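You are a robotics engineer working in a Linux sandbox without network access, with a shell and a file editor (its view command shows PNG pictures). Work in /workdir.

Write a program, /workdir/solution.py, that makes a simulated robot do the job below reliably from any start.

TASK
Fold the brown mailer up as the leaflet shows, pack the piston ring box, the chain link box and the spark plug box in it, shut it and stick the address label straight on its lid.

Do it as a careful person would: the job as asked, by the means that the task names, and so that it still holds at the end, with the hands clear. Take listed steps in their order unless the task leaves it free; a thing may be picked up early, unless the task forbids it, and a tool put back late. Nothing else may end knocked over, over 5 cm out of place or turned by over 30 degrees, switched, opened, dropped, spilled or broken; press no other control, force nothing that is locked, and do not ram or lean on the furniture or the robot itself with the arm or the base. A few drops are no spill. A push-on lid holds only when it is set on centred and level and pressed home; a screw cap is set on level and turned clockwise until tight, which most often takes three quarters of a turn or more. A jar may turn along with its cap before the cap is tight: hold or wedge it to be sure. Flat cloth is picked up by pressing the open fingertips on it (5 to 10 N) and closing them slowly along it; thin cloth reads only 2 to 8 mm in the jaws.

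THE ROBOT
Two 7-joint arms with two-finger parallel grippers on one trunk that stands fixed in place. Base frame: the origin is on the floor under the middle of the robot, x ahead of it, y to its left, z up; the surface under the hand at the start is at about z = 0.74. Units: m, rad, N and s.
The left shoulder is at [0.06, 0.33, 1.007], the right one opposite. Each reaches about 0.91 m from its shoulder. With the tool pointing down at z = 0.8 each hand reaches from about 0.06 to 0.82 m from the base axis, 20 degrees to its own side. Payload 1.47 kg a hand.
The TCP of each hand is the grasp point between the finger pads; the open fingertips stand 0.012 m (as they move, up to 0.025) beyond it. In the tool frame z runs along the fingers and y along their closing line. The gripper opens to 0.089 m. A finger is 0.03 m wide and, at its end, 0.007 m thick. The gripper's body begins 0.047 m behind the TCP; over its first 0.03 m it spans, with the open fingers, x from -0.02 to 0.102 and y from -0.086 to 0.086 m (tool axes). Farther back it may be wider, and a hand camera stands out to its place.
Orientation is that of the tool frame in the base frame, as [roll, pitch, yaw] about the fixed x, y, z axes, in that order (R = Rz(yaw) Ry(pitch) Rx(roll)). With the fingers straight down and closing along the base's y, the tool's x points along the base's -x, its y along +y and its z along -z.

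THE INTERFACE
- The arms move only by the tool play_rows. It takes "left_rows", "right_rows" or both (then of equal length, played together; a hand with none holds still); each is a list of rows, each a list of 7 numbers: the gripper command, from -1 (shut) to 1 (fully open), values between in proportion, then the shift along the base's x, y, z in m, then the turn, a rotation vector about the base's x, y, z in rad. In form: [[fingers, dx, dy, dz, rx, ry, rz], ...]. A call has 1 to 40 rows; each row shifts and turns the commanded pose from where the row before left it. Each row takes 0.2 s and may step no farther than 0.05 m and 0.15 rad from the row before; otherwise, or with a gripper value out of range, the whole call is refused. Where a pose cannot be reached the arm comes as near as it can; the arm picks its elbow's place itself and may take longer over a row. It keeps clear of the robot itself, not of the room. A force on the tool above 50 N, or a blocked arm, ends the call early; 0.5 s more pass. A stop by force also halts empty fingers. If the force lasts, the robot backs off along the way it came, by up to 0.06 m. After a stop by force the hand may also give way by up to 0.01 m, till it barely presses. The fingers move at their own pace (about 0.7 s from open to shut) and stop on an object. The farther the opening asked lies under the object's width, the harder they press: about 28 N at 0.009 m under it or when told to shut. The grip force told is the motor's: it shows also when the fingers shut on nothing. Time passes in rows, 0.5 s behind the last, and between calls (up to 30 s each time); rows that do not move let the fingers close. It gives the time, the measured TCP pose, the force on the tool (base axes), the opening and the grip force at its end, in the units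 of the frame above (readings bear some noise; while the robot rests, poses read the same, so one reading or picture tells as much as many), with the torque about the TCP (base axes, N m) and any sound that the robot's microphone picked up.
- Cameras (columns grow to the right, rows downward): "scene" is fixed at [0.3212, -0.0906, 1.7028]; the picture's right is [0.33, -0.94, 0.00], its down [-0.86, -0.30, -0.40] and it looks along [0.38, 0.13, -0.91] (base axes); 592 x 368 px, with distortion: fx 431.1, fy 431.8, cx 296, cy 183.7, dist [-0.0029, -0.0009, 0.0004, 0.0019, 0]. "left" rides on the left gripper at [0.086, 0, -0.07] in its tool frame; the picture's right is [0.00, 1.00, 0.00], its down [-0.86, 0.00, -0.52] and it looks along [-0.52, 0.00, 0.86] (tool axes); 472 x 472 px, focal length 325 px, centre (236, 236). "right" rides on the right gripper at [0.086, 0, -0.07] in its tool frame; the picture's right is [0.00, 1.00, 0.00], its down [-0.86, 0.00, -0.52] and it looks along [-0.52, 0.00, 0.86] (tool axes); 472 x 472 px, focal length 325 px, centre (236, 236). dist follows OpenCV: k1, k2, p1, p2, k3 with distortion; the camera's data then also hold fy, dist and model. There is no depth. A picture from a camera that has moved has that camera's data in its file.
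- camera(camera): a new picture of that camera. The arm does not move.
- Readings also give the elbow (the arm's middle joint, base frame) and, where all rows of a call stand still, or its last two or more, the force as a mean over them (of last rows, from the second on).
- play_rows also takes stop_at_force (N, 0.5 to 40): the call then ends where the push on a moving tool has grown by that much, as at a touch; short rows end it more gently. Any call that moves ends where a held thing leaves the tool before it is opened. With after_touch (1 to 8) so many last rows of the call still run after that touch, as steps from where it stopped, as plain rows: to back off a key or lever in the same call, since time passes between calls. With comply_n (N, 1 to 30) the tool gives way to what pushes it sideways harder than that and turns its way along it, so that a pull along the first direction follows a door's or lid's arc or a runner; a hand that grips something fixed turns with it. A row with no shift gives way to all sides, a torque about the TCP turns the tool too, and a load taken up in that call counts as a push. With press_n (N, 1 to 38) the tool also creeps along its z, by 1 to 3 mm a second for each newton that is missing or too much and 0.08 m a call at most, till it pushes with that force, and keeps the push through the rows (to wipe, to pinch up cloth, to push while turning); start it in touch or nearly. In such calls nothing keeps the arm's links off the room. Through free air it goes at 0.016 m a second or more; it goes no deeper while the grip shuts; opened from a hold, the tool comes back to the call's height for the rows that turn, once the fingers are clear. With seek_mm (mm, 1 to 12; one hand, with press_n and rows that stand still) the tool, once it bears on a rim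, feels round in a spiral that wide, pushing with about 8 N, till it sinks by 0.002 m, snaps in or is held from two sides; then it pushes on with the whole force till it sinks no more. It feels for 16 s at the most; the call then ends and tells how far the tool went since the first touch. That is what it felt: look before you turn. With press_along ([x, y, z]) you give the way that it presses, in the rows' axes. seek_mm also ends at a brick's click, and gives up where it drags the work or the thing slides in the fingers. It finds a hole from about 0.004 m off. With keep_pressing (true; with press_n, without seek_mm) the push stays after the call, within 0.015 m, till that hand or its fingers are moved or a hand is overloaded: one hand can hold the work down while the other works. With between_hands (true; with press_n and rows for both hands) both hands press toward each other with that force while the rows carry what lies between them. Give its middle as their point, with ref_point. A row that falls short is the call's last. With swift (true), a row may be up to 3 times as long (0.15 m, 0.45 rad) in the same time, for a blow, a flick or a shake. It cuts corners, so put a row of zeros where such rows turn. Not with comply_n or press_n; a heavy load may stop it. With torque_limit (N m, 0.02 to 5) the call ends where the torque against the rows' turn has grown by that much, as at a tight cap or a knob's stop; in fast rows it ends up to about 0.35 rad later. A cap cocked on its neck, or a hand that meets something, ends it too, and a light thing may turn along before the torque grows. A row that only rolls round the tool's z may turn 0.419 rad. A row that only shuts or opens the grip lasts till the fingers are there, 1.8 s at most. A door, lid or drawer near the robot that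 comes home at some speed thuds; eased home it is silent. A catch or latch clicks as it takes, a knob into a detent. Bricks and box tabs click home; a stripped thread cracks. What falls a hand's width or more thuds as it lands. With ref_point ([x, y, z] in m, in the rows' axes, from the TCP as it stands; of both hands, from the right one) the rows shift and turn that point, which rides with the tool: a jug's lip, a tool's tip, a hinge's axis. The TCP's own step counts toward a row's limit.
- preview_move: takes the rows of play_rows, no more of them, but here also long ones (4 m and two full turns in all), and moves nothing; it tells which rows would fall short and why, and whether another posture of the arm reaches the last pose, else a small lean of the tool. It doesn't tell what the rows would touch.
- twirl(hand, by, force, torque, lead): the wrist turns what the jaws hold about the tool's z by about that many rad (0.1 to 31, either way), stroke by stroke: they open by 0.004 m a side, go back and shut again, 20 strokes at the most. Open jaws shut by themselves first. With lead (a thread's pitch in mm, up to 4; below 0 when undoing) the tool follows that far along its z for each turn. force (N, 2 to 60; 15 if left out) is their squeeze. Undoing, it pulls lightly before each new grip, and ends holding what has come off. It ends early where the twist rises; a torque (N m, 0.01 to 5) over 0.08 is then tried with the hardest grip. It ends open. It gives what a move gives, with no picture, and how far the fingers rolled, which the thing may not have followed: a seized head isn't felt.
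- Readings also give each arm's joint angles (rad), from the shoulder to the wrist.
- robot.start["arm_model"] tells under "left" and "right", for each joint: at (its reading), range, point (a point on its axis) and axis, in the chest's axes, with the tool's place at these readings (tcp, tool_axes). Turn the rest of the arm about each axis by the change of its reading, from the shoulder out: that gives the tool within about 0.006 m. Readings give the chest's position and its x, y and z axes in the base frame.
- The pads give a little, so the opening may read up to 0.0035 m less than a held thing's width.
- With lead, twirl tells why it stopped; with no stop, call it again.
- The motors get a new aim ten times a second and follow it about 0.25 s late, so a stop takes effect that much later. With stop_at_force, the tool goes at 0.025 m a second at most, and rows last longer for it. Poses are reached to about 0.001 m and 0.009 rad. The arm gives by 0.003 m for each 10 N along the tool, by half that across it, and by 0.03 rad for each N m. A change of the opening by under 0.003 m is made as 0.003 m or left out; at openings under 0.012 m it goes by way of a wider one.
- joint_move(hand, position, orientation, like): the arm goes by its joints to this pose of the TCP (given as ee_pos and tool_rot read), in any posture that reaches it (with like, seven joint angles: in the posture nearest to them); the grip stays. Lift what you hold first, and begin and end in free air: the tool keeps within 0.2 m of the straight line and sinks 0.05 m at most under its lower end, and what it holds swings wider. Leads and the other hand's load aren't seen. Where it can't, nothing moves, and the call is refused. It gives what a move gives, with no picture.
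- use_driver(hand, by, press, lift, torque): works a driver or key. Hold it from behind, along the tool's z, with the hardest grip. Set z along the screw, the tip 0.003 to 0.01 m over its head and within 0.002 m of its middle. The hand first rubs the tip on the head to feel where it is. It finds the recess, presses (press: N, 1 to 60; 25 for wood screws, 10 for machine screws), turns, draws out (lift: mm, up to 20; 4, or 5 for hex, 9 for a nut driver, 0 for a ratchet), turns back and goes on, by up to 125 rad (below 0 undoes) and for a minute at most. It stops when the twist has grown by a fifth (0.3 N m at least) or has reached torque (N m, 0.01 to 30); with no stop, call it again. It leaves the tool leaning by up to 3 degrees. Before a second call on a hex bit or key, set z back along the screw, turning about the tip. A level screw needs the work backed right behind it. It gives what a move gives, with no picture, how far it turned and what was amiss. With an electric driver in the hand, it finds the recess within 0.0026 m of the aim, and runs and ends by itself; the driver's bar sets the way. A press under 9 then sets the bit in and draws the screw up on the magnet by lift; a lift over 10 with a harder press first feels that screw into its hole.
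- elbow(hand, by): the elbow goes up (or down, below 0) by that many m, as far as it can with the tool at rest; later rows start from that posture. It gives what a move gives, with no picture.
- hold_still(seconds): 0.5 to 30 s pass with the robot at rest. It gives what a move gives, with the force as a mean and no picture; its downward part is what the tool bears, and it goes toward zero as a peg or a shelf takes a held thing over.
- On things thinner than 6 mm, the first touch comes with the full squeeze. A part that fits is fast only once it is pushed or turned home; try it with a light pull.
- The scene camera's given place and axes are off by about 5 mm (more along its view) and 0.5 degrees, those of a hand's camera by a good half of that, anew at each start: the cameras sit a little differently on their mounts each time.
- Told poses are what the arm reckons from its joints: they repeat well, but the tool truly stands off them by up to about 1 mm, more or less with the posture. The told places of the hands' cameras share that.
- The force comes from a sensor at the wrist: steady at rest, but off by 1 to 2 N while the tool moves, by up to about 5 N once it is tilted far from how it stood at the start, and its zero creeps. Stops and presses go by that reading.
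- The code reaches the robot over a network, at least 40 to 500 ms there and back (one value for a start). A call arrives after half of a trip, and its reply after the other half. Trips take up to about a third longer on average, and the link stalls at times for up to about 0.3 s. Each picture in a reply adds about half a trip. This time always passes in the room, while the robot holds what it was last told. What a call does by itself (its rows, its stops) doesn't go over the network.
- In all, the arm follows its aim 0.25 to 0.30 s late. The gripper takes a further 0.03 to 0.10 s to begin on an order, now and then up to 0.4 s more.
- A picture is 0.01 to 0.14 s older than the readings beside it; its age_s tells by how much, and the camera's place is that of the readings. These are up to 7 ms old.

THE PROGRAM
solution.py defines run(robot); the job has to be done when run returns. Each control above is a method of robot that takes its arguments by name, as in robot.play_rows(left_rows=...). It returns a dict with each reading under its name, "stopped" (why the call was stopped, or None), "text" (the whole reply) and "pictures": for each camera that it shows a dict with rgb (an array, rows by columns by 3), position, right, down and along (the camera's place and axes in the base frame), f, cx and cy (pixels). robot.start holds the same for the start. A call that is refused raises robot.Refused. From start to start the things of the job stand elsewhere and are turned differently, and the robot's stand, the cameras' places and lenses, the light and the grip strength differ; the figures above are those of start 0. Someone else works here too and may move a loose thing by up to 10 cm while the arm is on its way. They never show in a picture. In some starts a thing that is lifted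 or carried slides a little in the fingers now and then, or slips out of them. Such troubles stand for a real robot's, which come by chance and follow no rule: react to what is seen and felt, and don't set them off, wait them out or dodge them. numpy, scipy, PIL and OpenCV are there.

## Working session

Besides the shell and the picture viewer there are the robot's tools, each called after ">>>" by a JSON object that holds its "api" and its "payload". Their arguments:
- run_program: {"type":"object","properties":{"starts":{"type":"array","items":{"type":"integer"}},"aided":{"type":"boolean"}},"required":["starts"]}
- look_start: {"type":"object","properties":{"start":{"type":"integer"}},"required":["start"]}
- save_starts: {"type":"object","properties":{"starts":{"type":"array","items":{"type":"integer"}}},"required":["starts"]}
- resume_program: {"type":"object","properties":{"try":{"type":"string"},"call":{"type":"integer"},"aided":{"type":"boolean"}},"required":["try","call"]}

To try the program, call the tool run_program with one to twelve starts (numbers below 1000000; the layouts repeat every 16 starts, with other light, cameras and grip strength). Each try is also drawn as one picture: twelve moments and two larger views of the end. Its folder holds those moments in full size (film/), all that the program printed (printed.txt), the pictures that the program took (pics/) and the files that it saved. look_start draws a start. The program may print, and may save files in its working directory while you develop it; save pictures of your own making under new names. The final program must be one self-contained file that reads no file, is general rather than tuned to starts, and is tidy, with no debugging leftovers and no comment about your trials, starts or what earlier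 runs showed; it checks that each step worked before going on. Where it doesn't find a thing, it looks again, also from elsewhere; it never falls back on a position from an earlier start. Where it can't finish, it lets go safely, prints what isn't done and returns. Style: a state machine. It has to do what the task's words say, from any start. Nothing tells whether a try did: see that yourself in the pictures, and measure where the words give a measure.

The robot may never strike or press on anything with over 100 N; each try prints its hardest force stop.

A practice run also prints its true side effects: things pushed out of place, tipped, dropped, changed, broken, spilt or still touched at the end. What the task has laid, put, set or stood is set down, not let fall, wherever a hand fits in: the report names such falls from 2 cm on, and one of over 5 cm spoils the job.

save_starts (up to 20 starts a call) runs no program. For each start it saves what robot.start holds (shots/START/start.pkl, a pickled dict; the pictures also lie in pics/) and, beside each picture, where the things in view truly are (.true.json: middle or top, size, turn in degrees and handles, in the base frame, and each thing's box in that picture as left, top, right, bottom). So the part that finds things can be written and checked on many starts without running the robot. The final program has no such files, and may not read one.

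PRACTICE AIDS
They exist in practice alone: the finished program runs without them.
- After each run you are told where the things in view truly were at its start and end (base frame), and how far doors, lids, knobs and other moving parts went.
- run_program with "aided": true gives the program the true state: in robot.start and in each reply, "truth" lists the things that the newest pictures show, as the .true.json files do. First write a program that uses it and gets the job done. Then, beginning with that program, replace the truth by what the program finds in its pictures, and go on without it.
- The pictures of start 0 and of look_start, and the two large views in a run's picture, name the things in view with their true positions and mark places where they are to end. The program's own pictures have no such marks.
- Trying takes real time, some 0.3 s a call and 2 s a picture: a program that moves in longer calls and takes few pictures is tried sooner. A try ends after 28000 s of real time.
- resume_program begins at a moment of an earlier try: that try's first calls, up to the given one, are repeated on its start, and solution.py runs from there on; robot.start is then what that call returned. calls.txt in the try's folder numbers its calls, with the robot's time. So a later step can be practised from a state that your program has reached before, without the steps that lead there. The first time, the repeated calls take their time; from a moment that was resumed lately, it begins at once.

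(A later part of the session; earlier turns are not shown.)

```bash
cd /workdir && sed -n 1,520p solution.py
```

```text
"""Folds the mailer, packs the three boxes, shuts it and sticks the address label on its lid.

Lengths are in mm and angles in degrees. The world frame lies on the table top under the robot's middle:
x to the robot's right, y ahead, z up. A place is (x, y, turn). A hand's pose is
(x, y, z of the shut fingertips, lean of the wrist toward x, toward y, bearing of the hand's camera).
"""
import re
from collections import Counter
from contextlib import suppress
from itertools import product

import cv2
import numpy as np
from scipy import ndimage
from scipy.optimize import least_squares
from scipy.spatial.transform import Rotation

LEFT, RIGHT = -1, 1
SIDES = (LEFT, RIGHT)
NAME = {LEFT: 'left', RIGHT: 'right'}
UP = np.array([0.0, 0.0, 1.0])
BASE_TO_WORLD = np.array([[0.0, -1, 0], [1, 0, 0], [0, 0, 1]])
TABLE_HEIGHT = 740.0


class Trouble(Exception):
    """A step did not go as it should."""


def require(condition, complaint):
    if not condition:
        raise Trouble(complaint)


def sin(angle):
    return np.sin(np.radians(angle))


def cos(angle):
    return np.cos(np.radians(angle))


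def norm(vector):
    return np.linalg.norm(vector, axis=-1)


def wrap(angle, period=360):
    return (angle + period / 2) % period - period / 2


def turned(*vector):
    """The matrix of a rotation vector."""
    return cv2.Rodrigues(np.radians(np.array(vector, float)))[0]


def to_world(place, points):
    """Points (x, y) or (x, y, z) of a thing at this place, in the world frame."""
    points = np.array(points, float)
    points[..., :2] = points[..., :2] @ turned(0, 0, place[2])[:2, :2].T + place[:2]
    return points


def to_local(place, points):
    points = np.array(points, float)
    points[..., :2] = (points[..., :2] - place[:2]) @ turned(0, 0, place[2])[:2, :2]
    return points


def apart(place, other):
    """How far two places of the mailer lie apart; a degree counts as 2 mm."""
    return max(norm(place[:2] - other[:2]), 2 * abs(place[2] - other[2]))


def from_base(position):
    return BASE_TO_WORLD @ np.array(position) * 1000 - TABLE_HEIGHT * UP


# Shapes: every thing is a list of convex solids, each given by its corners.

CARD = 3.0
BOXES = {'piston ring box': ('red', (56, 56, 16)), 'chain link box': ('blue', (50, 32, 16)),
         'spark plug box': ('yellow', (78, 20, 20))}
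LABEL_SIZE = (90, 70)
FEEDER_HEIGHT = 75.0


def both_halves(outline):
    return outline + [(-x, y) for x, y in reversed(outline)]


def rectangle(x0, x1, y0, y1):
    return [(x0, y0), (x1, y0), (x1, y1), (x0, y1)]


def prism(outline, low, high):
    return np.array([(x, y, z) for z in (low, high) for x, y in outline], float)


def mailer_panels():
    """name: (the panel it hangs on, a point on its crease, the way from the crease outward, its outlines)."""
    tuck = [(75, 221.6)] + [(55 + 20 * cos(a), 257.7 + 20 * sin(a)) for a in (0, 30, 60, 90)]
    panels = {
        'base': (None, None, None, [rectangle(-91, 91, -54, 54)]),
        'front': ('base', (0, -54), (0, -1), [rectangle(-87.5, 87.5, -116.5, -54)]),
        'back': ('base', (0, 54), (0, 1), [rectangle(-87.5, 87.5, 54, 117.2)]),
        'lid': ('back', (0, 117.2), (0, 1), [rectangle(-79.5, 79.5, 117.2, 221.6)]),
        'tuck': ('lid', (0, 221.6), (0, 1), [both_halves(tuck)]),
    }
    right_half = {
        'front ear': ('front', 87.5, [[(87.5, -56.5), (132.5, -56.5), (136.8, -60), (136.8, -99), (112, -113),
                                       (87.5, -114.5)]]),
        'back ear': ('back', 87.5, [[(87.5, 57), (132.5, 57), (136.8, 60.5), (136.8, 99), (112, 113), (87.5, 115)]]),
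        'wing': ('lid', 79.5, [[(79.5, 118.5), (90, 120.5), (105, 129.5), (120, 144.5), (133.2, 164), (133.2, 195.5),
                                (79.5, 215)]]),
        'outer': ('base', 91, [rectangle(91, 154, -55, 55)]),
        'rim': ('outer', 154, [rectangle(154, 160.7, -53, 53)]),
        'inner': ('rim', 160.7, [[(160.7, -51), (221.2, -48.2), (221.2, 48.2), (160.7, 51)],
                                 rectangle(221, 223.6, 19, 38), rectangle(221, 223.6, -38, -19)]),
    }
    for side in SIDES:
        for name, (parent, x, outlines) in right_half.items():
            panels[name, side] = ((parent, side) if parent in right_half else parent, (side * x, 0), (side, 0),
                                  [[(side * px, py) for px, py in outline] for outline in outlines])
    return {name: (*rest, [prism(outline, 0, CARD) for outline in outlines])
            for name, (*rest, outlines) in panels.items()}


PANELS = mailer_panels()
SWING = {'front': (0, 100), 'back': (0, 100), 'lid': (-60, 92), 'tuck': (-10, 120), 'front ear': (-50, 120),
         'back ear': (-50, 120), 'wing': (-10, 120), 'outer': (0, 91), 'rim': (0, 95), 'inner': (0, 150)}


def swing_of(name):
    """The least and the greatest angle at which a crease can be found."""
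    return SWING[name if name in SWING else name[0]]


def mailer_shape(folds):
    """The mailer with its creases at these angles; those left out lie flat."""
    moves, solids = {}, []
    for name, (parent, crease, outward, flat) in PANELS.items():
        turn, shift = moves.get(parent, (np.eye(3), np.zeros(3)))
        if folds.get(name):
            fold, crease = turned(outward[1] * folds[name], -outward[0] * folds[name], 0), np.r_[crease, CARD / 2]
            turn, shift = turn @ fold, shift + turn @ (crease - fold @ crease)
        moves[name] = turn, shift
        solids += [solid @ turn.T + shift for solid in flat]
    return solids


def block(size, foot=0.0):
    return [prism(rectangle(-size[0] / 2, size[0] / 2, -size[1] / 2, size[1] / 2), foot, foot + size[2])]


def placed(shape, place):
    corners = to_world(place, np.vstack(shape))
    return np.split(corners, np.cumsum([len(solid) for solid in shape])[:-1])


# Vision

# Log ratios of red and of blue to green, against those of the table.
HUES = {'table': (0, 0), 'grey': (0.22, 0.12), 'card': (0.39, -0.14), 'red': (0.85, -0.02), 'blue': (-0.12, 0.55),
        'yellow': (0.42, -0.58)}
KINDS = [*HUES, 'white', 'dark']


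class Camera:
    """What is learnt about one camera: the table's colour in its pictures and the error of its mount."""

    def __init__(self):
        self.tint, self.mount = None, np.zeros(6)

    def kinds(self, rgb):
        """The index into KINDS of each pixel."""
        log = np.log(cv2.GaussianBlur(rgb, (0, 0), 0.7) + 4)
        hue, light = log[..., [0, 2]] - log[..., [1]], log.mean(-1)
        if self.tint is None:
            green = np.where((abs(hue[..., 0] - hue[..., 1]) < 0.3) & (light > 3.6), hue.sum(-1), 9)
            self.tint = np.median(np.dstack([hue, light])[green <= np.percentile(green, 5)], 0)
        for _ in range(3):
            table = norm(hue - self.tint[:2]) < 0.07
            if table.mean() > 0.03:
                self.tint = np.r_[np.median(hue[table], 0), np.median(light[table])]
        kinds = np.argmin([norm(hue - self.tint[:2] - known) for known in HUES.values()], 0)
        grey, light = kinds == KINDS.index('grey'), light - self.tint[2]
        shaded = hue[..., 1] - self.tint[1] > 0.4 * light - 0.3
        kinds[(kinds == KINDS.index('yellow')) & shaded] = KINDS.index('card')
        kinds[(grey & (light > 0.4)) | (rgb.min(-1) > 215)] = KINDS.index('white')
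        kinds[(grey & (light < -0.1)) | (light < -1.2)] = KINDS.index('dark')
        return kinds


class View:
    """One picture with its camera."""

    def __init__(self, picture, camera, table):
        self.camera = camera
        self.given_position = from_base(picture['position']) - table * UP
        self.given_axes = BASE_TO_WORLD @ np.array([picture['right'], picture['down'], picture['along']]).T
        self.focal = np.array([picture['f'], picture.get('fy', picture['f'])])
        self.centre = np.array([picture['cx'], picture['cy']]) - 0.5
        self.distortion = np.zeros(5) if picture.get('dist') is None else picture['dist']
        self.rgb = np.asarray(picture['rgb'], np.float32)
        self.kinds = camera.kinds(self.rgb)
        self.card = self.evidence('card')

    @property
    def position(self):
        return self.given_position + self.given_axes @ self.camera.mount[:3]

    def project(self, points):
        seen = (points - self.position) @ self.given_axes @ turned(*self.camera.mount[3:])
        x, y = np.moveaxis(np.clip(seen[..., :2] / np.maximum(seen[..., 2:], 1), -4, 4), -1, 0)
        k1, k2, p1, p2, k3 = self.distortion
        square = np.minimum(x * x + y * y, 3)
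        radial = 1 + square * (k1 + square * (k2 + square * k3))
        return np.stack([x * radial + 2 * p1 * x * y + p2 * (square + 2 * x * x),
                         y * radial + 2 * p2 * x * y + p1 * (square + 2 * y * y)], -1) * self.focal + self.centre

    def mask(self, *kinds):
        return np.isin(self.kinds, [KINDS.index(kind) for kind in kinds]).astype(np.float32)

    def evidence(self, kind):
        """1 where a pixel is of this kind, -1 where it is not, little where the robot may hide it."""
        if kind == 'white':
            return 2 * self.mask(kind) - 1
        return 2 * self.mask(kind) - 1 + self.mask('dark') + 0.7 * self.mask('grey', 'white')

    def unbleach(self, kind):
        """Glare bleaches a box's top: a blob on the table that is in good part of this kind becomes so all over."""
        blobs, count = ndimage.label(self.mask('table', 'dark') == 0)
        shares = ndimage.mean(self.mask(kind), blobs, np.arange(1, count + 1))
        self.kinds[np.r_[False, shares > 0.15][blobs]] = KINDS.index(kind)

    def share(self, points, *kinds):
        """The share of these points that show one of the kinds."""
        return float(sample(self.mask(*kinds), self.project(points)[None]).mean())


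def sample(image, pixels):
    return cv2.remap(image, pixels.astype(np.float32), None, cv2.INTER_LINEAR)


def silhouette(outlines, size):
    """The mask that convex solids cover, from their corners in pixels."""
    mask = np.zeros(size, np.uint8)
    for corners in outlines:
        cv2.fillConvexPoly(mask, cv2.convexHull(np.round(corners * 8).astype(np.int32)), 1, shift=3)
    return mask


def grid(xs, ys, z=0.0):
    return np.stack(np.broadcast_arrays(np.array(xs)[None], np.array(ys)[:, None], z), -1).astype(float)


def search(view, kind, shape, near, reach, turns, cell, level=0.0):
    """The place within reach of near where the shape best matches pixels of its kind, and how well (up to 1)."""
    half, slack = int(norm(np.vstack(shape)[:, :2]).max() / cell) + 12, int(reach / cell)
    span = np.arange(-half - slack, half + slack + 1) * cell
    evidence = sample(view.evidence(kind), view.project(grid(near[0] + span, near[1] + span, level)))
    if kind != 'card':
        evidence = cv2.morphologyEx(evidence, cv2.MORPH_CLOSE, np.ones((int(6 / cell) * 2 + 1,) * 2))
    eye, best = view.position, (None, -1.0)
    for turn in turns:
        shadows = [eye[:2] + (solid - eye)[:, :2] * (eye[2] - level) / np.maximum(eye[2] - solid[:, 2:], 20)
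                   for solid in placed(shape, (*near[:2], turn))]
        inside = silhouette([(shadow - near[:2]) / cell + half for shadow in shadows], (2 * half + 1,) * 2)
        around = cv2.dilate(inside, np.ones((3, 3)), iterations=4) - inside
        pattern = inside / max(inside.sum(), 1) - around / max(around.sum(), 1)
        _, score, _, at = cv2.minMaxLoc(cv2.matchTemplate(evidence, pattern.astype(np.float32) / 2, cv2.TM_CCORR))
        if score > best[1]:
            best = np.r_[near[:2] + (np.array(at) - slack) * cell, turn], score
    return best


def outline_points(view, solids):
    """Points on the solids' joint outline, as weights on their corners, with their pixels and outward normals."""
    pixels = view.project(np.vstack(solids))
    starts = np.cumsum([0] + [len(solid) for solid in solids])
    weights, normals = [], []
    for start, end in zip(starts, starts[1:]):
        hull = start + cv2.convexHull(pixels[start:end].astype(np.float32), returnPoints=False).ravel()
        for first, second in zip(hull, np.roll(hull, -1)):
            along = pixels[second] - pixels[first]
            count = min(int(norm(along) / 4), 60)
            if count:
                part = (np.arange(count) + 0.5) / count
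                weights.append(np.zeros((count, len(pixels))))
                weights[-1][:, first], weights[-1][:, second] = 1 - part, part
                normals.append(np.tile(np.array([along[1], -along[0]]) / norm(along), (count, 1)))
    weights, normals = np.vstack(weights), np.vstack(normals)
    at = view.project(weights @ np.vstack(solids))
    covered = silhouette(np.split(pixels, starts[1:-1]), view.kinds.shape).astype(np.float32)
    keep = sample(covered, at[:, None] + normals[:, None] * np.array([[2.0], [4.0]])).max(1) < 0.5
    keep &= ((at > 4) & (at < np.array(view.kinds.shape[::-1]) - 5)).all(1)
    return weights[keep], at[keep], normals[keep]


def edges(view, solids, kind, beyond, reach):
    """Where the picture passes from kind to one of beyond, near the outline: weights, normals and positions."""
    weights, at, normals = outline_points(view, solids)
    if not len(at):
        return weights, normals, np.zeros(0)
    offsets = np.arange(-reach - 3.5, reach + 4, 0.5)
    line = at[:, None] + offsets[:, None] * normals[:, None]
    inside, outside = (ndimage.uniform_filter1d(sample(view.mask(*kinds), line), 3) for kinds in ([kind], beyond))
    passing = np.minimum(inside[:, 2:-12], outside[:, 12:-2])
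    best = np.argmax((passing > 0.8) * 100.0 - abs(offsets[7:-7]), 1)
    rows = np.arange(len(at))
    found, offset = passing[rows, best] > 0.8, offsets[7:-7][best]
    for _ in range(2):
        across = offset[:, None] + np.arange(-2.5, 3, 0.5)
        colours = sample(view.rgb, at[:, None] + across[..., None] * normals[:, None])
        colours -= colours.mean(-1, keepdims=True) * (kind != 'white')
        contrast = colours[:, :1] - colours[:, -1:]
        mix = ((colours - colours[:, -1:]) * contrast).sum(-1) / ((contrast ** 2).sum(-1) + 1)
        offset = offset + (np.clip(mix, 0, 1).sum(1) - 5.5) / 2
    return weights[found], normals[found], ((at * normals).sum(1) + offset)[found]


def fit(views, build, guess, spread, kind, beyond, reaches=(10, 5, 3)):
    """Moves the values that build makes solids of till their outline lies on the pictures' edges.

    Returns the values, how unsure each of them is, and the share of the edges that the outline meets.
    """
    values = guess = np.array(guess, float)
    for reach in reaches:
        found = [(view, *edges(view, build(values), kind, beyond, reach)) for view in views]

        def misses(trial):
            corners = np.vstack(build(trial))
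            return np.concatenate([(view.project(weights @ corners) * normals).sum(1) - positions
                                   for view, weights, normals, positions in found] + [(trial - guess) / spread])

        result = least_squares(lambda change: misses(values + change), np.zeros(len(values)), loss='cauchy',
                               f_scale=reach / 4, diff_step=1e-4, max_nfev=15)
        values = values + result.x
    met = abs(misses(values)[:-len(values)]) < 1.5
    unsure = np.sqrt(np.diag(np.linalg.inv(result.jac.T @ result.jac + 1e-6 * np.eye(len(values)))))
    return values, unsure, met.sum() / (len(met) + 3)


def agreement(views, solids):
    """How many pixels of card the solids cover in the pictures, less the others that they cover."""
    corners, cuts = np.vstack(solids), np.cumsum([len(solid) for solid in solids])[:-1]
    return sum(float(view.card[silhouette(np.split(view.project(corners), cuts), view.card.shape) > 0].sum())
               for view in views)


def fit_mailer(views, place, folds, free, reaches=(10, 5, 3)):
    """The mailer's place and the angles of its free creases, and whether the pictures pin the place down."""
    def build(values):
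        return placed(mailer_shape({**folds, **dict(zip(free, values[3:]))}), values[:3])

    values, unsure, met = fit(views, build, np.r_[place, [folds[name] for name in free]],
                              np.r_[20, 20, 10, [1.5] * len(free)], 'card', ['table'], reaches)
    folds = {**folds, **{name: np.clip(angle, *swing_of(name)) for name, angle in zip(free, values[3:])}}
    return values[:3], folds, met > 0.55 and unsure[:3].max() < 0.8


def scan_folds(views, place, folds, loose):
    """Tries the loose creases through their swing; an angle leaves the expected one only where the pictures say so."""
    expected, folds = folds, dict(folds)
    for step in (6, 2):
        for name in (name for name in PANELS if name in loose):
            low, high = swing_of(name)
            nearby = np.clip(folds[name] + np.arange(-14, 15, step), low, high)
            angles = np.arange(low, high, step) if step == 6 else nearby
            folds[name] = max([folds[name], *angles], key=lambda angle: agreement(
                views, placed(mailer_shape({**folds, name: angle}), place)) - 4 * abs(angle - expected[name]))
    return folds


def calibrate(views, place):
    """Finds the errors of the cameras' mounts from views of the flat mailer, and with them its place."""
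    cameras, flat = list({id(view.camera): view.camera for view in views}.values()), mailer_shape({})

    def build(values):
        for camera, mount in zip(cameras, values[3:].reshape(-1, 6)):
            camera.mount = mount
        return placed(flat, values[:3])

    spread = np.r_[30, 30, 10, np.tile([1, 1, 1, 0.1, 0.1, 0.1], len(cameras))]
    values, _, met = fit(views, build, np.r_[place, np.zeros(6 * len(cameras))], spread, 'card', ['table'],
                         (12, 8, 4, 3))
    return values[:3], met


class Ground:
    """A map of the table top: where its front edge runs, and how far each spot is from things that stand on it."""

    CELL = 5.0
    XS, YS = np.arange(-700, 701, CELL), np.arange(130, 1101, CELL)

    def __init__(self, views, movable, label):
        spots = grid(self.XS, self.YS)
        bare = np.max([sample(view.mask('table'), view.project(spots)) for view in views], 0) > 0.5
        free = bare | (cv2.dilate(self.cover(movable), np.ones((7, 7))) > 0)
        bare = ndimage.binary_opening(bare, iterations=2)[:, abs(self.XS) < 350]
        self.edge = float(np.percentile(self.YS[bare.argmax(0)[bare.any(0)]], 25))
        free[(self.YS > 165) & (self.YS < self.edge + 15)] = True
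        free = ndimage.binary_closing(free, iterations=2)
        free &= self.cover(placed([prism(rectangle(-60, 60, -35, 107), 0, 1)], label)) == 0
        self.distance = self.signed_distance(free)

    def signed_distance(self, free):
        return (ndimage.distance_transform_edt(free) - ndimage.distance_transform_edt(~free)) * self.CELL

    def cells(self, points):
        return (np.asarray(points)[..., :2] - [self.XS[0], self.YS[0]]) / self.CELL

    def cover(self, solids):
        return silhouette([self.cells(solid) for solid in solids], (len(self.YS), len(self.XS)))

    def room(self, points, distance=None):
        """How far these points are from what stands on the table, or from what another map shows."""
        distance = self.distance if distance is None else distance
        column, row = np.moveaxis(np.round(self.cells(points)).astype(int), -1, 0)
        return distance[np.clip(row, 0, len(self.YS) - 1), np.clip(column, 0, len(self.XS) - 1)]

    def distances(self, solids):
        """A map of the distance from these solids; it is below 0 inside them."""
        free = self.cover(solids) == 0
        return np.full(free.shape, 1000.0) if free.all() else self.signed_distance(free)


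# Motion

TIP = 24.5
WIDE_OPEN = 88.9
FREE_AIR = 92
FINGERS_DOWN = np.diag([1.0, -1, -1])
SHOULDER = {side: np.array([side * 330.0, 60]) for side in SIDES}


def tool_axes(pose):
    return turned(-pose[4], pose[3], 0) @ turned(0, 0, pose[5]) @ FINGERS_DOWN


def pose_of(tip, axes, near):
    """The pose with these tool axes; of its bearings the one next to near."""
    wrist = -axes[:, 2]
    flat = max(norm(wrist[:2]), 1e-9)
    lean = np.degrees(np.arctan2(flat, wrist[2])) * wrist[:2] / flat
    camera = turned(-lean[1], lean[0], 0).T @ axes[:, 0]
    return np.r_[tip, lean, near + wrap(np.degrees(np.arctan2(camera[1], camera[0])) - near)]


def mirrored(side, *poses):
    """Poses written for the right hand, as the hand of this side takes them."""
    return [np.array(pose, float) * [side, 1, 1, side, 1, side] + [0, 0, 0, 0, 0, 90 - 90 * side] for pose in poses]


def moved_pose(pose, place, frame=(0, 0, 0)):
    """A pose that is given for a thing at this place, as it reads in a frame."""
    turn = place[2] - frame[2]
    return np.r_[to_local(frame, to_world(place, pose[:3])), to_world((0, 0, turn), pose[3:5]), pose[5] + turn]


def at_height(pose, z):
    return np.r_[pose[:2], z, pose[3:]]


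def lifted(pose, z):
    return at_height(pose, max(pose[2], z))


def drawn_back(gap):
    """How far the fingertips stand behind the shut ones at this opening."""
    return np.sqrt(55 ** 2 - 8.2 ** 2) - np.sqrt(55 ** 2 - (max(gap, 1.6) / 2 - 9) ** 2)


def corner_drop(pose):
    """How far the lowest corner of the shut fingertips lies under their middle."""
    return abs(tool_axes(pose)[2, :2]) @ [15, 4.8]


def grip_command(gap):
    return float(np.clip(2 * gap / WIDE_OPEN - 1, -1, 1))


class Arms:
    """Both arms, commanded by poses in a work frame that lies at some place on the table."""

    def __init__(self, robot):
        self.robot, self.reply = robot, robot.start
        self.frame, self.table = np.zeros(3), dict.fromkeys(SIDES, 0.0)
        self.pose, self.commanded, self.gap, self.pressing, self.heard = {}, {}, {}, set(), ''
        for hand in SIDES:
            self.sync(hand)
            self.gap[hand] = min(self.opening(hand), WIDE_OPEN)

    def reading(self, hand, name):
        return np.array(self.reply[f'{NAME[hand]}_{name}'])

    def opening(self, hand):
        return float(self.reading(hand, 'finger_gap')) * 1000

    def force(self, hand):
        return turned(0, 0, -self.frame[2]) @ BASE_TO_WORLD @ self.reading(hand, 'ft_force')

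    def tool(self, hand):
        """The measured grasp point and tool axes in the base frame."""
        return self.reading(hand, 'ee_pos'), Rotation.from_euler('xyz', self.reading(hand, 'tool_rot')).as_matrix()

    def measured(self, hand):
        point, axes = self.tool(hand)
        tip = from_base(point + axes[:, 2] * TIP / 1000) - self.table[hand] * UP
        near = self.heading(hand, tip) - hand * np.degrees(self.reading(hand, 'joint angles')[6]) - self.frame[2]
        if hand in self.pose:
            near = self.pose[hand][5]
        return pose_of(to_local(self.frame, tip), turned(0, 0, -self.frame[2]) @ BASE_TO_WORLD @ axes, near)

    @staticmethod
    def heading(hand, point):
        away = point[:2] - SHOULDER[hand]
        return 90 - np.degrees(np.arctan2(away[0], away[1]))

    def sync(self, hand):
```

```bash
cd /workdir && sed -n 520,1000p solution.py
```

```text
    def sync(self, hand):
        self.pose[hand], self.commanded[hand] = self.measured(hand), self.tool(hand)

    def work_at(self, place):
        """Moves the work frame; the hands stay where they are."""
        self.pose = {hand: moved_pose(pose, self.frame, place) for hand, pose in self.pose.items()}
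        self.frame = np.array(place, float)

    def in_base(self, hand, pose):
        axes = BASE_TO_WORLD.T @ turned(0, 0, self.frame[2]) @ tool_axes(pose)
        tip = BASE_TO_WORLD.T @ (to_world(self.frame, pose[:3]) + (TABLE_HEIGHT + self.table[hand]) * UP)
        return (tip - axes[:, 2] * TIP) / 1000, axes

    def call(self, control, **arguments):
        try:
            self.reply = getattr(self.robot, control)(**arguments)
        except self.robot.Refused as refusal:
            raise Trouble(f'{control} was refused: {refusal}')
        self.heard += ' '.join(re.findall(r'heard.*', self.reply['text']))
        return self.reply.get('stopped') or ''

    def rows(self, hand, steps):
        """Rows through these (pose, gap) steps, and the command that they end on."""
        (point, axes), rows = self.commanded[hand], []
        for pose, gap in steps:
            goal, goal_axes = self.in_base(hand, pose)
            shift = np.round(goal - point, 4)
            turn = np.round(Rotation.from_matrix(goal_axes @ axes.T).as_rotvec(), 3)
            point, axes = point + shift, Rotation.from_rotvec(turn).as_matrix() @ axes
            rows.append([grip_command(gap), *shift.tolist(), *turn.tolist()])
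        return rows, (point, axes)

    def steps(self, paths, step, swing, gaps):
        """Cuts the paths, which have equally many poses, into equally many steps of one row each."""
        steps, last = {hand: [] for hand in paths}, {hand: np.r_[self.pose[hand], self.gap[hand]] for hand in paths}
        for index, poses in enumerate(zip(*paths.values())):
            ways = {hand: np.r_[pose, gaps[index] if gaps else self.gap[hand]] - last[hand]
                    for hand, pose in zip(paths, poses)}
            count = int(np.ceil(max(max(norm(way[:3]) / step, (norm(way[3:5]) + abs(way[5])) / swing, 0.1)
                                    for way in ways.values())))
            for hand, way in ways.items():
                states = last[hand] + np.outer(np.arange(1, count + 1) / count, way)
                steps[hand] += [(state[:6], state[6]) for state in states]
                last[hand] = states[-1]
        return steps

    def play(self, paths, step=30, swing=7.5, still=0, gap=None, gaps=None, **options):
        """Moves one or both hands through poses, by at most step and swing a row.

        gap is an opening to take at once, gaps the openings to reach at the poses. Poses in free air are taken
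        as nearly as the arm reaches. Tells whether a touch that was asked for ended the move.
        """
        paths = {hand: [self.pulled_in(hand, pose) if pose[2] > FREE_AIR else pose for pose in poses]
                 for hand, poses in paths.items()}
        if gap is not None:
            self.gap.update(dict.fromkeys(paths, gap))
        steps = {hand: way + way[-1:] * still for hand, way in self.steps(paths, step, swing, gaps).items()}
        restarts = 0
        while any(steps.values()):
            rows = {hand: self.rows(hand, way[:40]) for hand, way in steps.items()}
            stopped = self.call('play_rows', **{f'{NAME[hand]}_rows': rows[hand][0] for hand in rows}, **options)
            done = 40
            jolt = 'passed its limit' in stopped and any(f'{NAME[hand]} hand' in stopped for hand in self.pressing)
            if ('held thing' in stopped or jolt) and restarts < 4:
                restarts, done = restarts + 1, int(re.search(r'row (\d+)', stopped).group(1)) - 1
                self.take_up_again(next((hand for hand in SIDES if hand not in steps), None))
            elif stopped or 'out of reach' in self.reply['text']:
                for hand in steps if 'as was asked' in stopped else SIDES:
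                    self.sync(hand)
                require('as was asked' in stopped, f'a move was cut short ({stopped or "out of reach"})')
                return True
            else:
                for hand, way in steps.items():
                    self.commanded[hand], (self.pose[hand], self.gap[hand]) = rows[hand][1], way[:40][-1]
                    self.pose[hand] = self.pose[hand].copy()
            steps = {hand: way[done:] for hand, way in steps.items()}
        return False

    def take_up_again(self, idle):
        """A stop drops the commands of both hands: an idle hand that was pressing gets its own back."""
        wanted = self.pose.get(idle)
        for _ in range(4):
            for hand in SIDES:
                self.sync(hand)
            if not idle or norm(wanted[:3] - self.pose[idle][:3]) < 2:
                return
            way = [(pose, self.gap[idle]) for pose in ((self.pose[idle] + wanted) / 2, wanted, wanted)]
            rows, command = self.rows(idle, way)
            if not self.call('play_rows', **{f'{NAME[idle]}_rows': rows}):
                self.pose[idle], self.commanded[idle] = wanted, command
                return
        raise Trouble('the holding hand has lost its hold')

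    def go(self, hand, *poses, **options):
        return self.play({hand: poses}, **options)

    def by(self, hand, *shift, **options):
        return self.go(hand, self.pose[hand] + np.r_[shift, np.zeros(6 - len(shift))], **options)

    def grip(self, hand, gap):
        """Opens or shuts the jaws and tells the opening that they come to."""
        self.by(hand, gap=gap, still=4)
        return self.opening(hand)

    def wait(self, seconds):
        self.call('hold_still', seconds=seconds)

    def track(self, hand, *poses, step=8, most=25):
        """Goes through poses against a load, and makes up for what the arm gives."""
        lag = self.pose[hand][:3] - self.measured(hand)[:3]
        for pose in poses:
            self.go(hand, np.r_[pose[:3] + lag, pose[3:]], step=step)
            lag += pose[:3] - self.measured(hand)[:3]
            lag *= min(1, most / max(norm(lag), 1e-6))

    def plain_posture(self, hand, pose):
        heading = self.heading(hand, to_world(self.frame, pose[:3]))
        return np.radians([hand * (heading - 90), 17, 0, 103, 0, 57, hand * (heading - pose[5] - self.frame[2])])

    def swing_to(self, hand, pose):
        """Goes by the joints to a pose in free air, and arrives in the arm's plain posture."""
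        pose = self.pulled_in(hand, pose)
        point, axes = self.in_base(hand, pose)
        self.call('joint_move', hand=NAME[hand], position=point.tolist(), like=self.plain_posture(hand, pose).tolist(),
                  orientation=Rotation.from_matrix(axes).as_euler('xyz').tolist())
        self.pose[hand] = pose
        self.sync(hand)

    def straighten(self, hand):
        """Brings the arm back to its plain posture if its joints have wound up, and to its pose; for free air."""
        pose = self.pose[hand]
        if abs(self.reading(hand, 'joint angles') - self.plain_posture(hand, pose))[[0, 2, 4, 6]].max() > 0.5:
            with suppress(Trouble):
                self.swing_to(hand, pose)
        if norm(self.measured(hand)[:3] - pose[:3]) > 4:
            self.sync(hand)
            self.go(hand, pose, still=1)

    def give(self, hand, point):
        """The arm's compliance (mm/N) with its fingertips at this point."""
        out = np.r_[np.array(point[:2]) - to_local(self.frame, SHOULDER[hand]), 0]
        out /= norm(out)
        axes = np.array([out, np.cross(UP, out), UP])
        return axes.T @ np.array([[0.55, 0, 0.33], [0, 0.65, 0], [0.33, 0, 0.5]]) @ axes

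    def spare_reach(self, hand, pose):
        """By how much the arm could reach farther out than this pose; 293 mm lie between fingertips and wrist."""
        wrist = to_world(self.frame, np.array(pose[:3]) - 293 * tool_axes(pose)[:, 2])
        return 68 + np.sqrt(max(645 ** 2 - (wrist[2] - 267) ** 2, 0)) - norm(wrist[:2] - SHOULDER[hand])

    def pulled_in(self, hand, pose):
        """The pose, moved toward the shoulder as far as it is out of reach."""
        pose = np.array(pose, float)
        out = pose[:2] - to_local(self.frame, SHOULDER[hand])
        pose[:2] += out / norm(out) * min(self.spare_reach(hand, pose) - 5, 0)
        return pose

    def leaned_in(self, hand, pose, about=0):
        """The pose, leaning toward the robot if it is out of reach; the point this far up the fingers stays."""
        pose = np.array(pose, float)
        while self.spare_reach(hand, pose) < 4 and pose[4] > -45:
            pose += [0, about * sin(1), 0, 0, -1, 0]
        return pose

    def note_table(self, hand, height):
        """The fingertips rest on something this high above the table: corrects the table's height."""
        error = self.measured(hand)[2] - height
        self.table[hand] += error
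        self.pose[hand][2] -= error

    def press(self, spots, force, sideways=(0, 0)):
        """Sets shut fingertips on the flat card, at (x, y, lean, lean, bearing) for each hand, and presses."""
        wanted = np.r_[sideways, force]
        on = {hand: np.r_[spot[:2], CARD + corner_drop(np.r_[0, spot]), spot[2:]] for hand, spot in spots.items()}
        self.play({hand: [pose + np.r_[20 * UP, 0, 0, 0]] for hand, pose in on.items()}, gap=0)
        self.play({hand: [pose + np.r_[5 * UP, 0, 0, 0]] for hand, pose in on.items()}, step=10, still=1)
        idle = {hand: self.force(hand) for hand in on}
        self.play({hand: [pose - np.r_[0.7 * self.give(hand, pose) @ wanted, 0, 0, 0]] for hand, pose in on.items()},
                  step=3, still=1)
        for _ in range(8):
            excess = {hand: self.force(hand) - idle[hand] - wanted for hand in on}
            if max(abs(error).max() for error in excess.values()) < 2.5:
                break
            self.play({hand: [self.pose[hand] + np.r_[np.clip(error * [0.7, 0.7, 0.4], -6, 6), 0, 0, 0]]
                       for hand, error in excess.items()}, step=5, still=1)
        require(all(abs(self.measured(hand)[2] - on[hand][2]) < 4 for hand in on), 'a fingertip is not on the card')
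        self.pressing = set(on)

    def ease_off(self, hands, height):
        """Takes the load off pressing fingertips where they stand, then lifts them."""
        self.pressing -= set(hands)
        self.play({hand: [np.r_[self.measured(hand)[:3] + UP, self.pose[hand][3:]]] for hand in hands}, step=4)
        self.play({hand: [self.pose[hand] + np.r_[height * UP, 0, 0, 0]] for hand in hands}, step=20)

    def pry(self, hand, edge, push, bearing, radius, force, angles, inward=None, tilt=0):
        """Lifts a panel from the first of the angles on: the side of the finger bears on its edge and swings up.

        edge is where the flat panel ends, push the way in which the finger bears on it, inward the way to the
        crease and radius the distance to that. The finger rolls by tilt, which takes a corner of it under the edge.
        Tells the last of the angles at which the panel was still felt.
        """
        edge, push, inward = (np.r_[vector, 0.0] for vector in (edge, push, push if inward is None else inward))
        give, correction, rest = self.give(hand, edge), np.zeros(3), angles[0]
        depth = min(radius * sin(rest), 30)

        def load(angle):
            return -force * (push + (push @ inward) * (inward * (cos(angle) - 1) - UP * sin(angle)))

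        def pose(angle, off=0, up=0):
            tip = edge + radius * ((1 - cos(angle)) * inward + sin(angle) * UP) - (15 + off) * push
            tip += 0 if off else correction - give @ load(angle)
            tip[2] = min(tip[2] - 0.5, radius * (1.3 * sin(angle) - 0.3 * sin(rest)) - 0.3) - depth
            roll = tilt * np.interp(angle, (0, 12), (0, 1)) * abs(inward[[1, 0]])
            pose = self.leaned_in(hand, [*tip, *roll, bearing], depth)
            pose[2] = max(pose[2], corner_drop(pose) - 0.8) + up
            return pose

        def bearing_force(angle):
            felt, swing = self.force(hand) - idle, inward * sin(angle) + UP * cos(angle)
            error = felt - load(angle)
            change = 0.8 * give @ (error - (error @ swing) * swing)
            correction[:] += change * min(1, 4 / max(norm(change), 1e-6))
            return felt @ load(angle) / force

        self.go(hand, pose(rest, 9, 15 + depth), gap=0)
        self.go(hand, pose(rest, 9, 4.5), step=8, still=1)
        idle = self.force(hand)
        for below in (2, 5) if depth < 30 else ():
            self.go(hand, pose(rest, 9, -below), step=2, still=1)
            if (self.force(hand) - idle)[2] > 1.5:
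                height = corner_drop(self.pose[hand])
                require(self.measured(hand)[2] < height + 4, 'something lies under the fingertip')
                self.note_table(hand, height)
                break
        self.go(hand, pose(rest, 9, 0.2), pose(rest, 2, -0.3), pose(rest), step=3, still=1)
        for attempt in range(6):
            if bearing_force(rest) > 0.8 * force:
                break
            require(attempt < 5, 'the fingertip does not meet the edge')
            correction[2] = 0
            self.go(hand, pose(rest), step=3, still=1)
        self.go(hand, pose(rest, up=-1.5))
        for start, end in zip(angles, angles[1:]):
            self.go(hand, *map(pose, np.linspace(start, end, int((end - start) / 2.5) + 2)[1:]), step=10)
            if bearing_force(end) < 0.2 * force:
                return start
        return angles[-1]

# Planning

def at_places(places, points):
    """The points of a thing at each of many places."""
    places = np.asarray(places, float)[..., None, :]
    x, y = np.asarray(points, float)[:, :2].T
    c, s = cos(places[..., 2]), sin(places[..., 2])
    return np.stack([places[..., 0] + c * x - s * y, places[..., 1] + s * x + c * y], -1)


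def shortfall(room, wanted):
    return np.maximum(wanted - room, 0).max(-1)


def mailer_rim():
    """Points along the outline of the flat mailer."""
    half = np.array([(0, -116), (112, -114), (137, -99), (137, -56), (223, -48), (223, 48), (137, 56), (133, 195),
                     (75, 220), (75, 265), (55, 278), (0, 278)], float)
    half = np.vstack([np.linspace(a, b, int(norm(b - a) / 30) + 1, endpoint=False) for a, b in zip(half, half[1:])])
    return np.vstack([half, half * [-1, 1]])


RIM = mailer_rim()
HAND_ROOM = np.array([(side * x, y) for side in SIDES for x, y in (
    (265, -50), (265, 0), (280, 45), (280, 90), (280, 135), (225, 145), (170, 145))]
    + [(-110, 260), (-125, 300), (-35, 315)])


def working_place(ground):
    """Where the flat mailer lies best for folding: square to the robot, in reach, with room for the hands."""
    places = grid(np.arange(-120, 121, 5), ground.edge + np.arange(50, 240, 5)).reshape(-1, 3)
    far_edge = at_places(places, [(-100, 232)])[:, 0]
    cost = (abs(places[:, 0]) * 0.3 + abs(places[:, 1] - 450) * 0.5
            + 5 * shortfall(ground.room(at_places(places, RIM)), 20)
            + 2 * shortfall(ground.room(at_places(places, HAND_ROOM)), 20)
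            + 5 * np.maximum(norm(far_edge - SHOULDER[LEFT]) - 708, 0)
            + 40 * (abs(places[:, 1] - 118 - ground.edge) < 16))
    return places[np.argmin(cost)]


def slide_route(ground, start, goal):
    """A way from start to goal, straight or by one stop, on which the flat mailer keeps off other things."""
    stops = np.vstack([grid(np.arange(-200, 201, 20), ground.edge + np.arange(50, 260, 20), turn).reshape(-1, 3)
                       for turn in np.linspace(start[2], goal[2], 4)] + [goal])
    part = np.linspace(0.1, 1, 10)[:, None, None]
    places = np.concatenate([start + part * (stops - start), stops + part * (goal - stops)])
    length = norm((stops - start) * [1, 1, 2]) + norm((goal - stops) * [1, 1, 2])
    cost = shortfall(ground.room(at_places(places, RIM)), 14).sum(0) + 0.1 * length
    cost[-1] -= 12
    stop = stops[np.argmin(cost)]
    return [goal] if np.array_equal(stop, goal) else [stop, goal]


def drag_spots(ground, folds, start, end):
    """Two spots on panels that lie flat, where the fingertips can press all the way from start to end."""
    spots = [(side * x, 0) for side in SIDES for x in (35, 122, 190)]
    spots += [(x, y) for x in (-50, 0, 50) for y in (-85, 85, 170, 245) if y > 0 or 'front' not in folds]
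    ways = at_places(np.linspace(start, end, 4), spots).transpose(1, 0, 2)

    def cost(pair):
        left, right = ways[list(pair)]
        return (np.maximum(230 - (right - left)[:, 0], 0).max() + 0.2 * abs(norm(right - left)[0] - 260)
                + 3 * shortfall(ground.room(np.vstack([left, right])), 70)
                + 10 * shortfall(np.r_[left[:, 1], right[:, 1]] - ground.edge, 25)
                + 10 * shortfall(-norm(np.vstack([left - SHOULDER[LEFT], right - SHOULDER[RIGHT]])), -690))

    best = min(((i, j) for i in range(len(spots)) for j in range(len(spots)) if i != j), key=cost)
    return {side: np.array(spots[index], float) for side, index in zip(SIDES, best)}


# The job

HOME = [175, 10, 250, 0, 0, 0]
ASIDE = [600, 290, 340, 0, 0, 0]
PACKING = {'piston ring box': ((22, 20), 56), 'chain link box': ((-34.5, 22), 32), 'spark plug box': ((0, -25), 78)}
FRONT_GRIP = [30, -54, 46, 40, 0, 0]
LABEL_GRIP = (33, -16.5)
LABEL_ON_LID = (20, 0)
LID_TOP = 64.5
CARRY = 95
SHUT = 78
LEADING_GAP = 46


def lid_axes(angle):
    """Axes of the lid at this angle: across it, from its crease to the flap, and inward."""
    return np.array([[1, 0, 0], [0, -sin(angle), cos(angle)], [0, -cos(angle), -sin(angle)]]).T


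def on_lid(angle, across, along, inward):
    return np.array([0, 54, 64.7]) + lid_axes(angle) @ [across, along, inward]


def flap_grip(lid, flap, drawn=19):
    """The pose of the right hand that holds the tuck flap from its end."""
    axes = lid_axes(lid + flap)
    return pose_of(on_lid(lid, 28, 104.4, 0) + drawn * axes[:, 1], axes[:, [0, 2, 1]] * [1, 1, -1], 0)


def one_finger_at(point, finger, gap, lean):
    """The pose with open jaws along y whose near (-1) or far (1) fingertip is at this point."""
    tip = (point - finger * gap / 2 * np.array([0, cos(lean), -sin(lean)])
           - drawn_back(gap) * np.array([0, sin(lean), cos(lean)]))
    return np.r_[tip, 0, lean, 0]


def leading(lid, flap, lean, off=0):
    """The pose in which the right hand's near fingertip lies on the tuck flap."""
    corner = 4.8 * np.clip((90 - lid - flap - lean) / 10 + 0.5, 0, 1)
    point = on_lid(lid, 15, 104.4, 0) + lid_axes(lid + flap) @ [0, 39, -CARD / 2 - off]
    return one_finger_at(point + [0, corner, 0], -1, LEADING_GAP, lean)


def pressing(lid, gap=WIDE_OPEN, lean=0):
    """The pose in which the right hand's far fingertip lies on the lid."""
    return one_finger_at(on_lid(lid, 15, 68, -CARD / 2), 1, gap, lean)


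def held_label(pose, slip):
    """The label in the right hand's jaws; slip is its shift and turn about the fingertips, and how it sags."""
    corners = to_world(slip[:3], block((*LABEL_SIZE, 0))[0] - [*LABEL_GRIP, 0])
    return [pose[:3] + corners @ (tool_axes(pose)[:, [0, 2, 1]] * [1, 1, -1] @ turned(*slip[3:], 0)).T]


def wing_push(angle, lean, off=0):
    """The pose in which a corner of the right fingertip holds the right wing of the upright lid at this angle."""
    behind = lid_axes(0) @ [sin(angle), 0, -cos(angle)]
    axes = tool_axes([0, 0, 0, 35, lean, 0])
    corner = np.clip(behind @ axes[:, :2] / 0.2, -1, 1) * [15, 4.8]
    return np.r_[on_lid(0, 79.5 + 38 * cos(angle), 56, 38 * sin(angle)) + behind * (CARD / 2 + off)
                 + axes[:, :2] @ corner, 35, lean, 0]


class Job:
    """The state machine: each state is a method that does one step, checks it and names the next state."""

    def __init__(self, robot):
        self.robot, self.arms = robot, Arms(robot)
        self.cameras = {name: Camera() for name in ('scene', 'left', 'right')}
        self.place = self.goal = self.label = self.ground = None
        self.folds, self.loose, self.fixed, self.boxes, self.clicks_before = {}, set(), set(), {}, {}
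        self.done, self.side, self.holder, self.carried = set(), RIGHT, None, None

    # Looking

    def view(self, hand=None):
        name = NAME.get(hand, 'scene')
        table = self.arms.table.get(hand, np.mean(list(self.arms.table.values())))
        return View(self.robot.camera(camera=name)['pictures'][name], self.cameras[name], table)

    def step_aside(self):
        arms, frame = self.arms, self.arms.frame
        arms.work_at((0, 0, 0))
        arms.play({hand: [lifted(arms.pose[hand], 280), *mirrored(hand, ASIDE)] for hand in SIDES}, step=45)
        arms.work_at(frame)

    def find(self, what, kind, shape, turns, cell, level=0.0):
        """Looks over the whole table for a thing: from above, and failing that with each hand from several spots."""
        self.step_aside()
        place, score = search(self.view(), kind, shape, np.array([0, 560.0]), 500, turns, cell, level)
        for hand in SIDES:
            for spot in ((330, 450), (250, 680), (0, 560)):
                if score < 0.65:
                    self.arms.work_at((0, 0, 0))
                    self.arms.go(hand, *mirrored(hand, [*spot, 300, 0, 0, 0]), still=1)
                    under = self.arms.pose[hand][:2]
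                    place, score = search(self.view(hand), kind, shape, under, 300, turns, cell, level)
                    self.step_aside()
        require(score >= 0.65, f'the {what} is nowhere to be seen')
        return place

    def find_box(self, name):
        colour, size = BOXES[name]
        self.boxes[name] = self.find(name, colour, block(size), np.arange(-90, 90, 10), 3, size[2] / 2)

    def find_label(self):
        self.label = self.find('address label', 'white', block((*LABEL_SIZE, 0), FEEDER_HEIGHT),
                               np.arange(-90, 90, 10), 3, FEEDER_HEIGHT)

    def see(self, hand, kind, shape, near, reach, beyond, level):
        """The exact place of a small thing under a hand's camera, or None."""
        view = self.view(hand)
        if kind != 'white' and 'table' in beyond:
            view.unbleach(kind)
        place, score = search(view, kind, shape, near, reach, near[2] + np.arange(-90, 90, 6), 2, level)
        if score < 0.6:
            return None
        place, unsure, met = fit([view], lambda values: placed(shape, values), place, [10, 10, 10], kind, beyond,
                                 (6, 4, 3))
        return place if met > 0.35 and unsure[:2].max() < 1.5 else None

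    def home(self, *hands):
        """Lifts the hands to their spots high up beside the mailer, from where their cameras see it whole."""
        arms = self.arms
        arms.work_at((*self.place[:2], np.clip(self.place[2], -20, 20)))
        goals = {hand: mirrored(hand, HOME)[0] for hand in hands or SIDES}
        arms.play({hand: [lifted(arms.pose[hand], 150), np.r_[goal[:5], arms.pose[hand][5]], goal]
                   for hand, goal in goals.items()}, step=45, still=1)
        for hand in goals:
            arms.straighten(hand)
        arms.work_at(self.place)

    def expect(self, folds):
        """Notes the angles that a step is about to leave; the next look seeks these creases over their whole range."""
        self.folds.update(folds)
        self.loose |= set(folds)

    def settle(self, folds):
        """Notes creases that are locked from now on."""
        self.folds.update(folds)
        self.fixed |= set(folds)
        self.loose -= set(folds)

    def look(self, *hands):
        """Finds the mailer's place and angles anew, and tells by how much it has moved."""
        hands, free = hands or SIDES, [name for name in self.folds if name not in self.fixed]
        for attempt in range(2):
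            views = []
            for shift in (-80, 160, -80) if self.loose or attempt else (0,):
                if shift:
                    self.arms.play({hand: [self.arms.pose[hand] + [0, shift, 0, 0, 0, 0]] for hand in hands},
                                   step=45, still=1)
                if len(views) < 2 * len(hands):
                    views += [self.view(hand) for hand in hands]
            if attempt:
                views.append(self.view())
            folds = scan_folds(views, self.place, self.folds, free if attempt else self.loose)
            shape = mailer_shape(folds)
            found, _ = search(views[0], 'card', shape, self.place, 140, self.place[2] + np.arange(-33, 34, 3), 4)
            place = max((fit_mailer(views, guess, folds, [])[0] for guess in (self.place, found)),
                        key=lambda place: agreement(views, placed(shape, place)))
            if apart(place, self.place) > 5:
                folds = scan_folds(views, place, self.folds, free if len(views) > 1 else self.loose)
```

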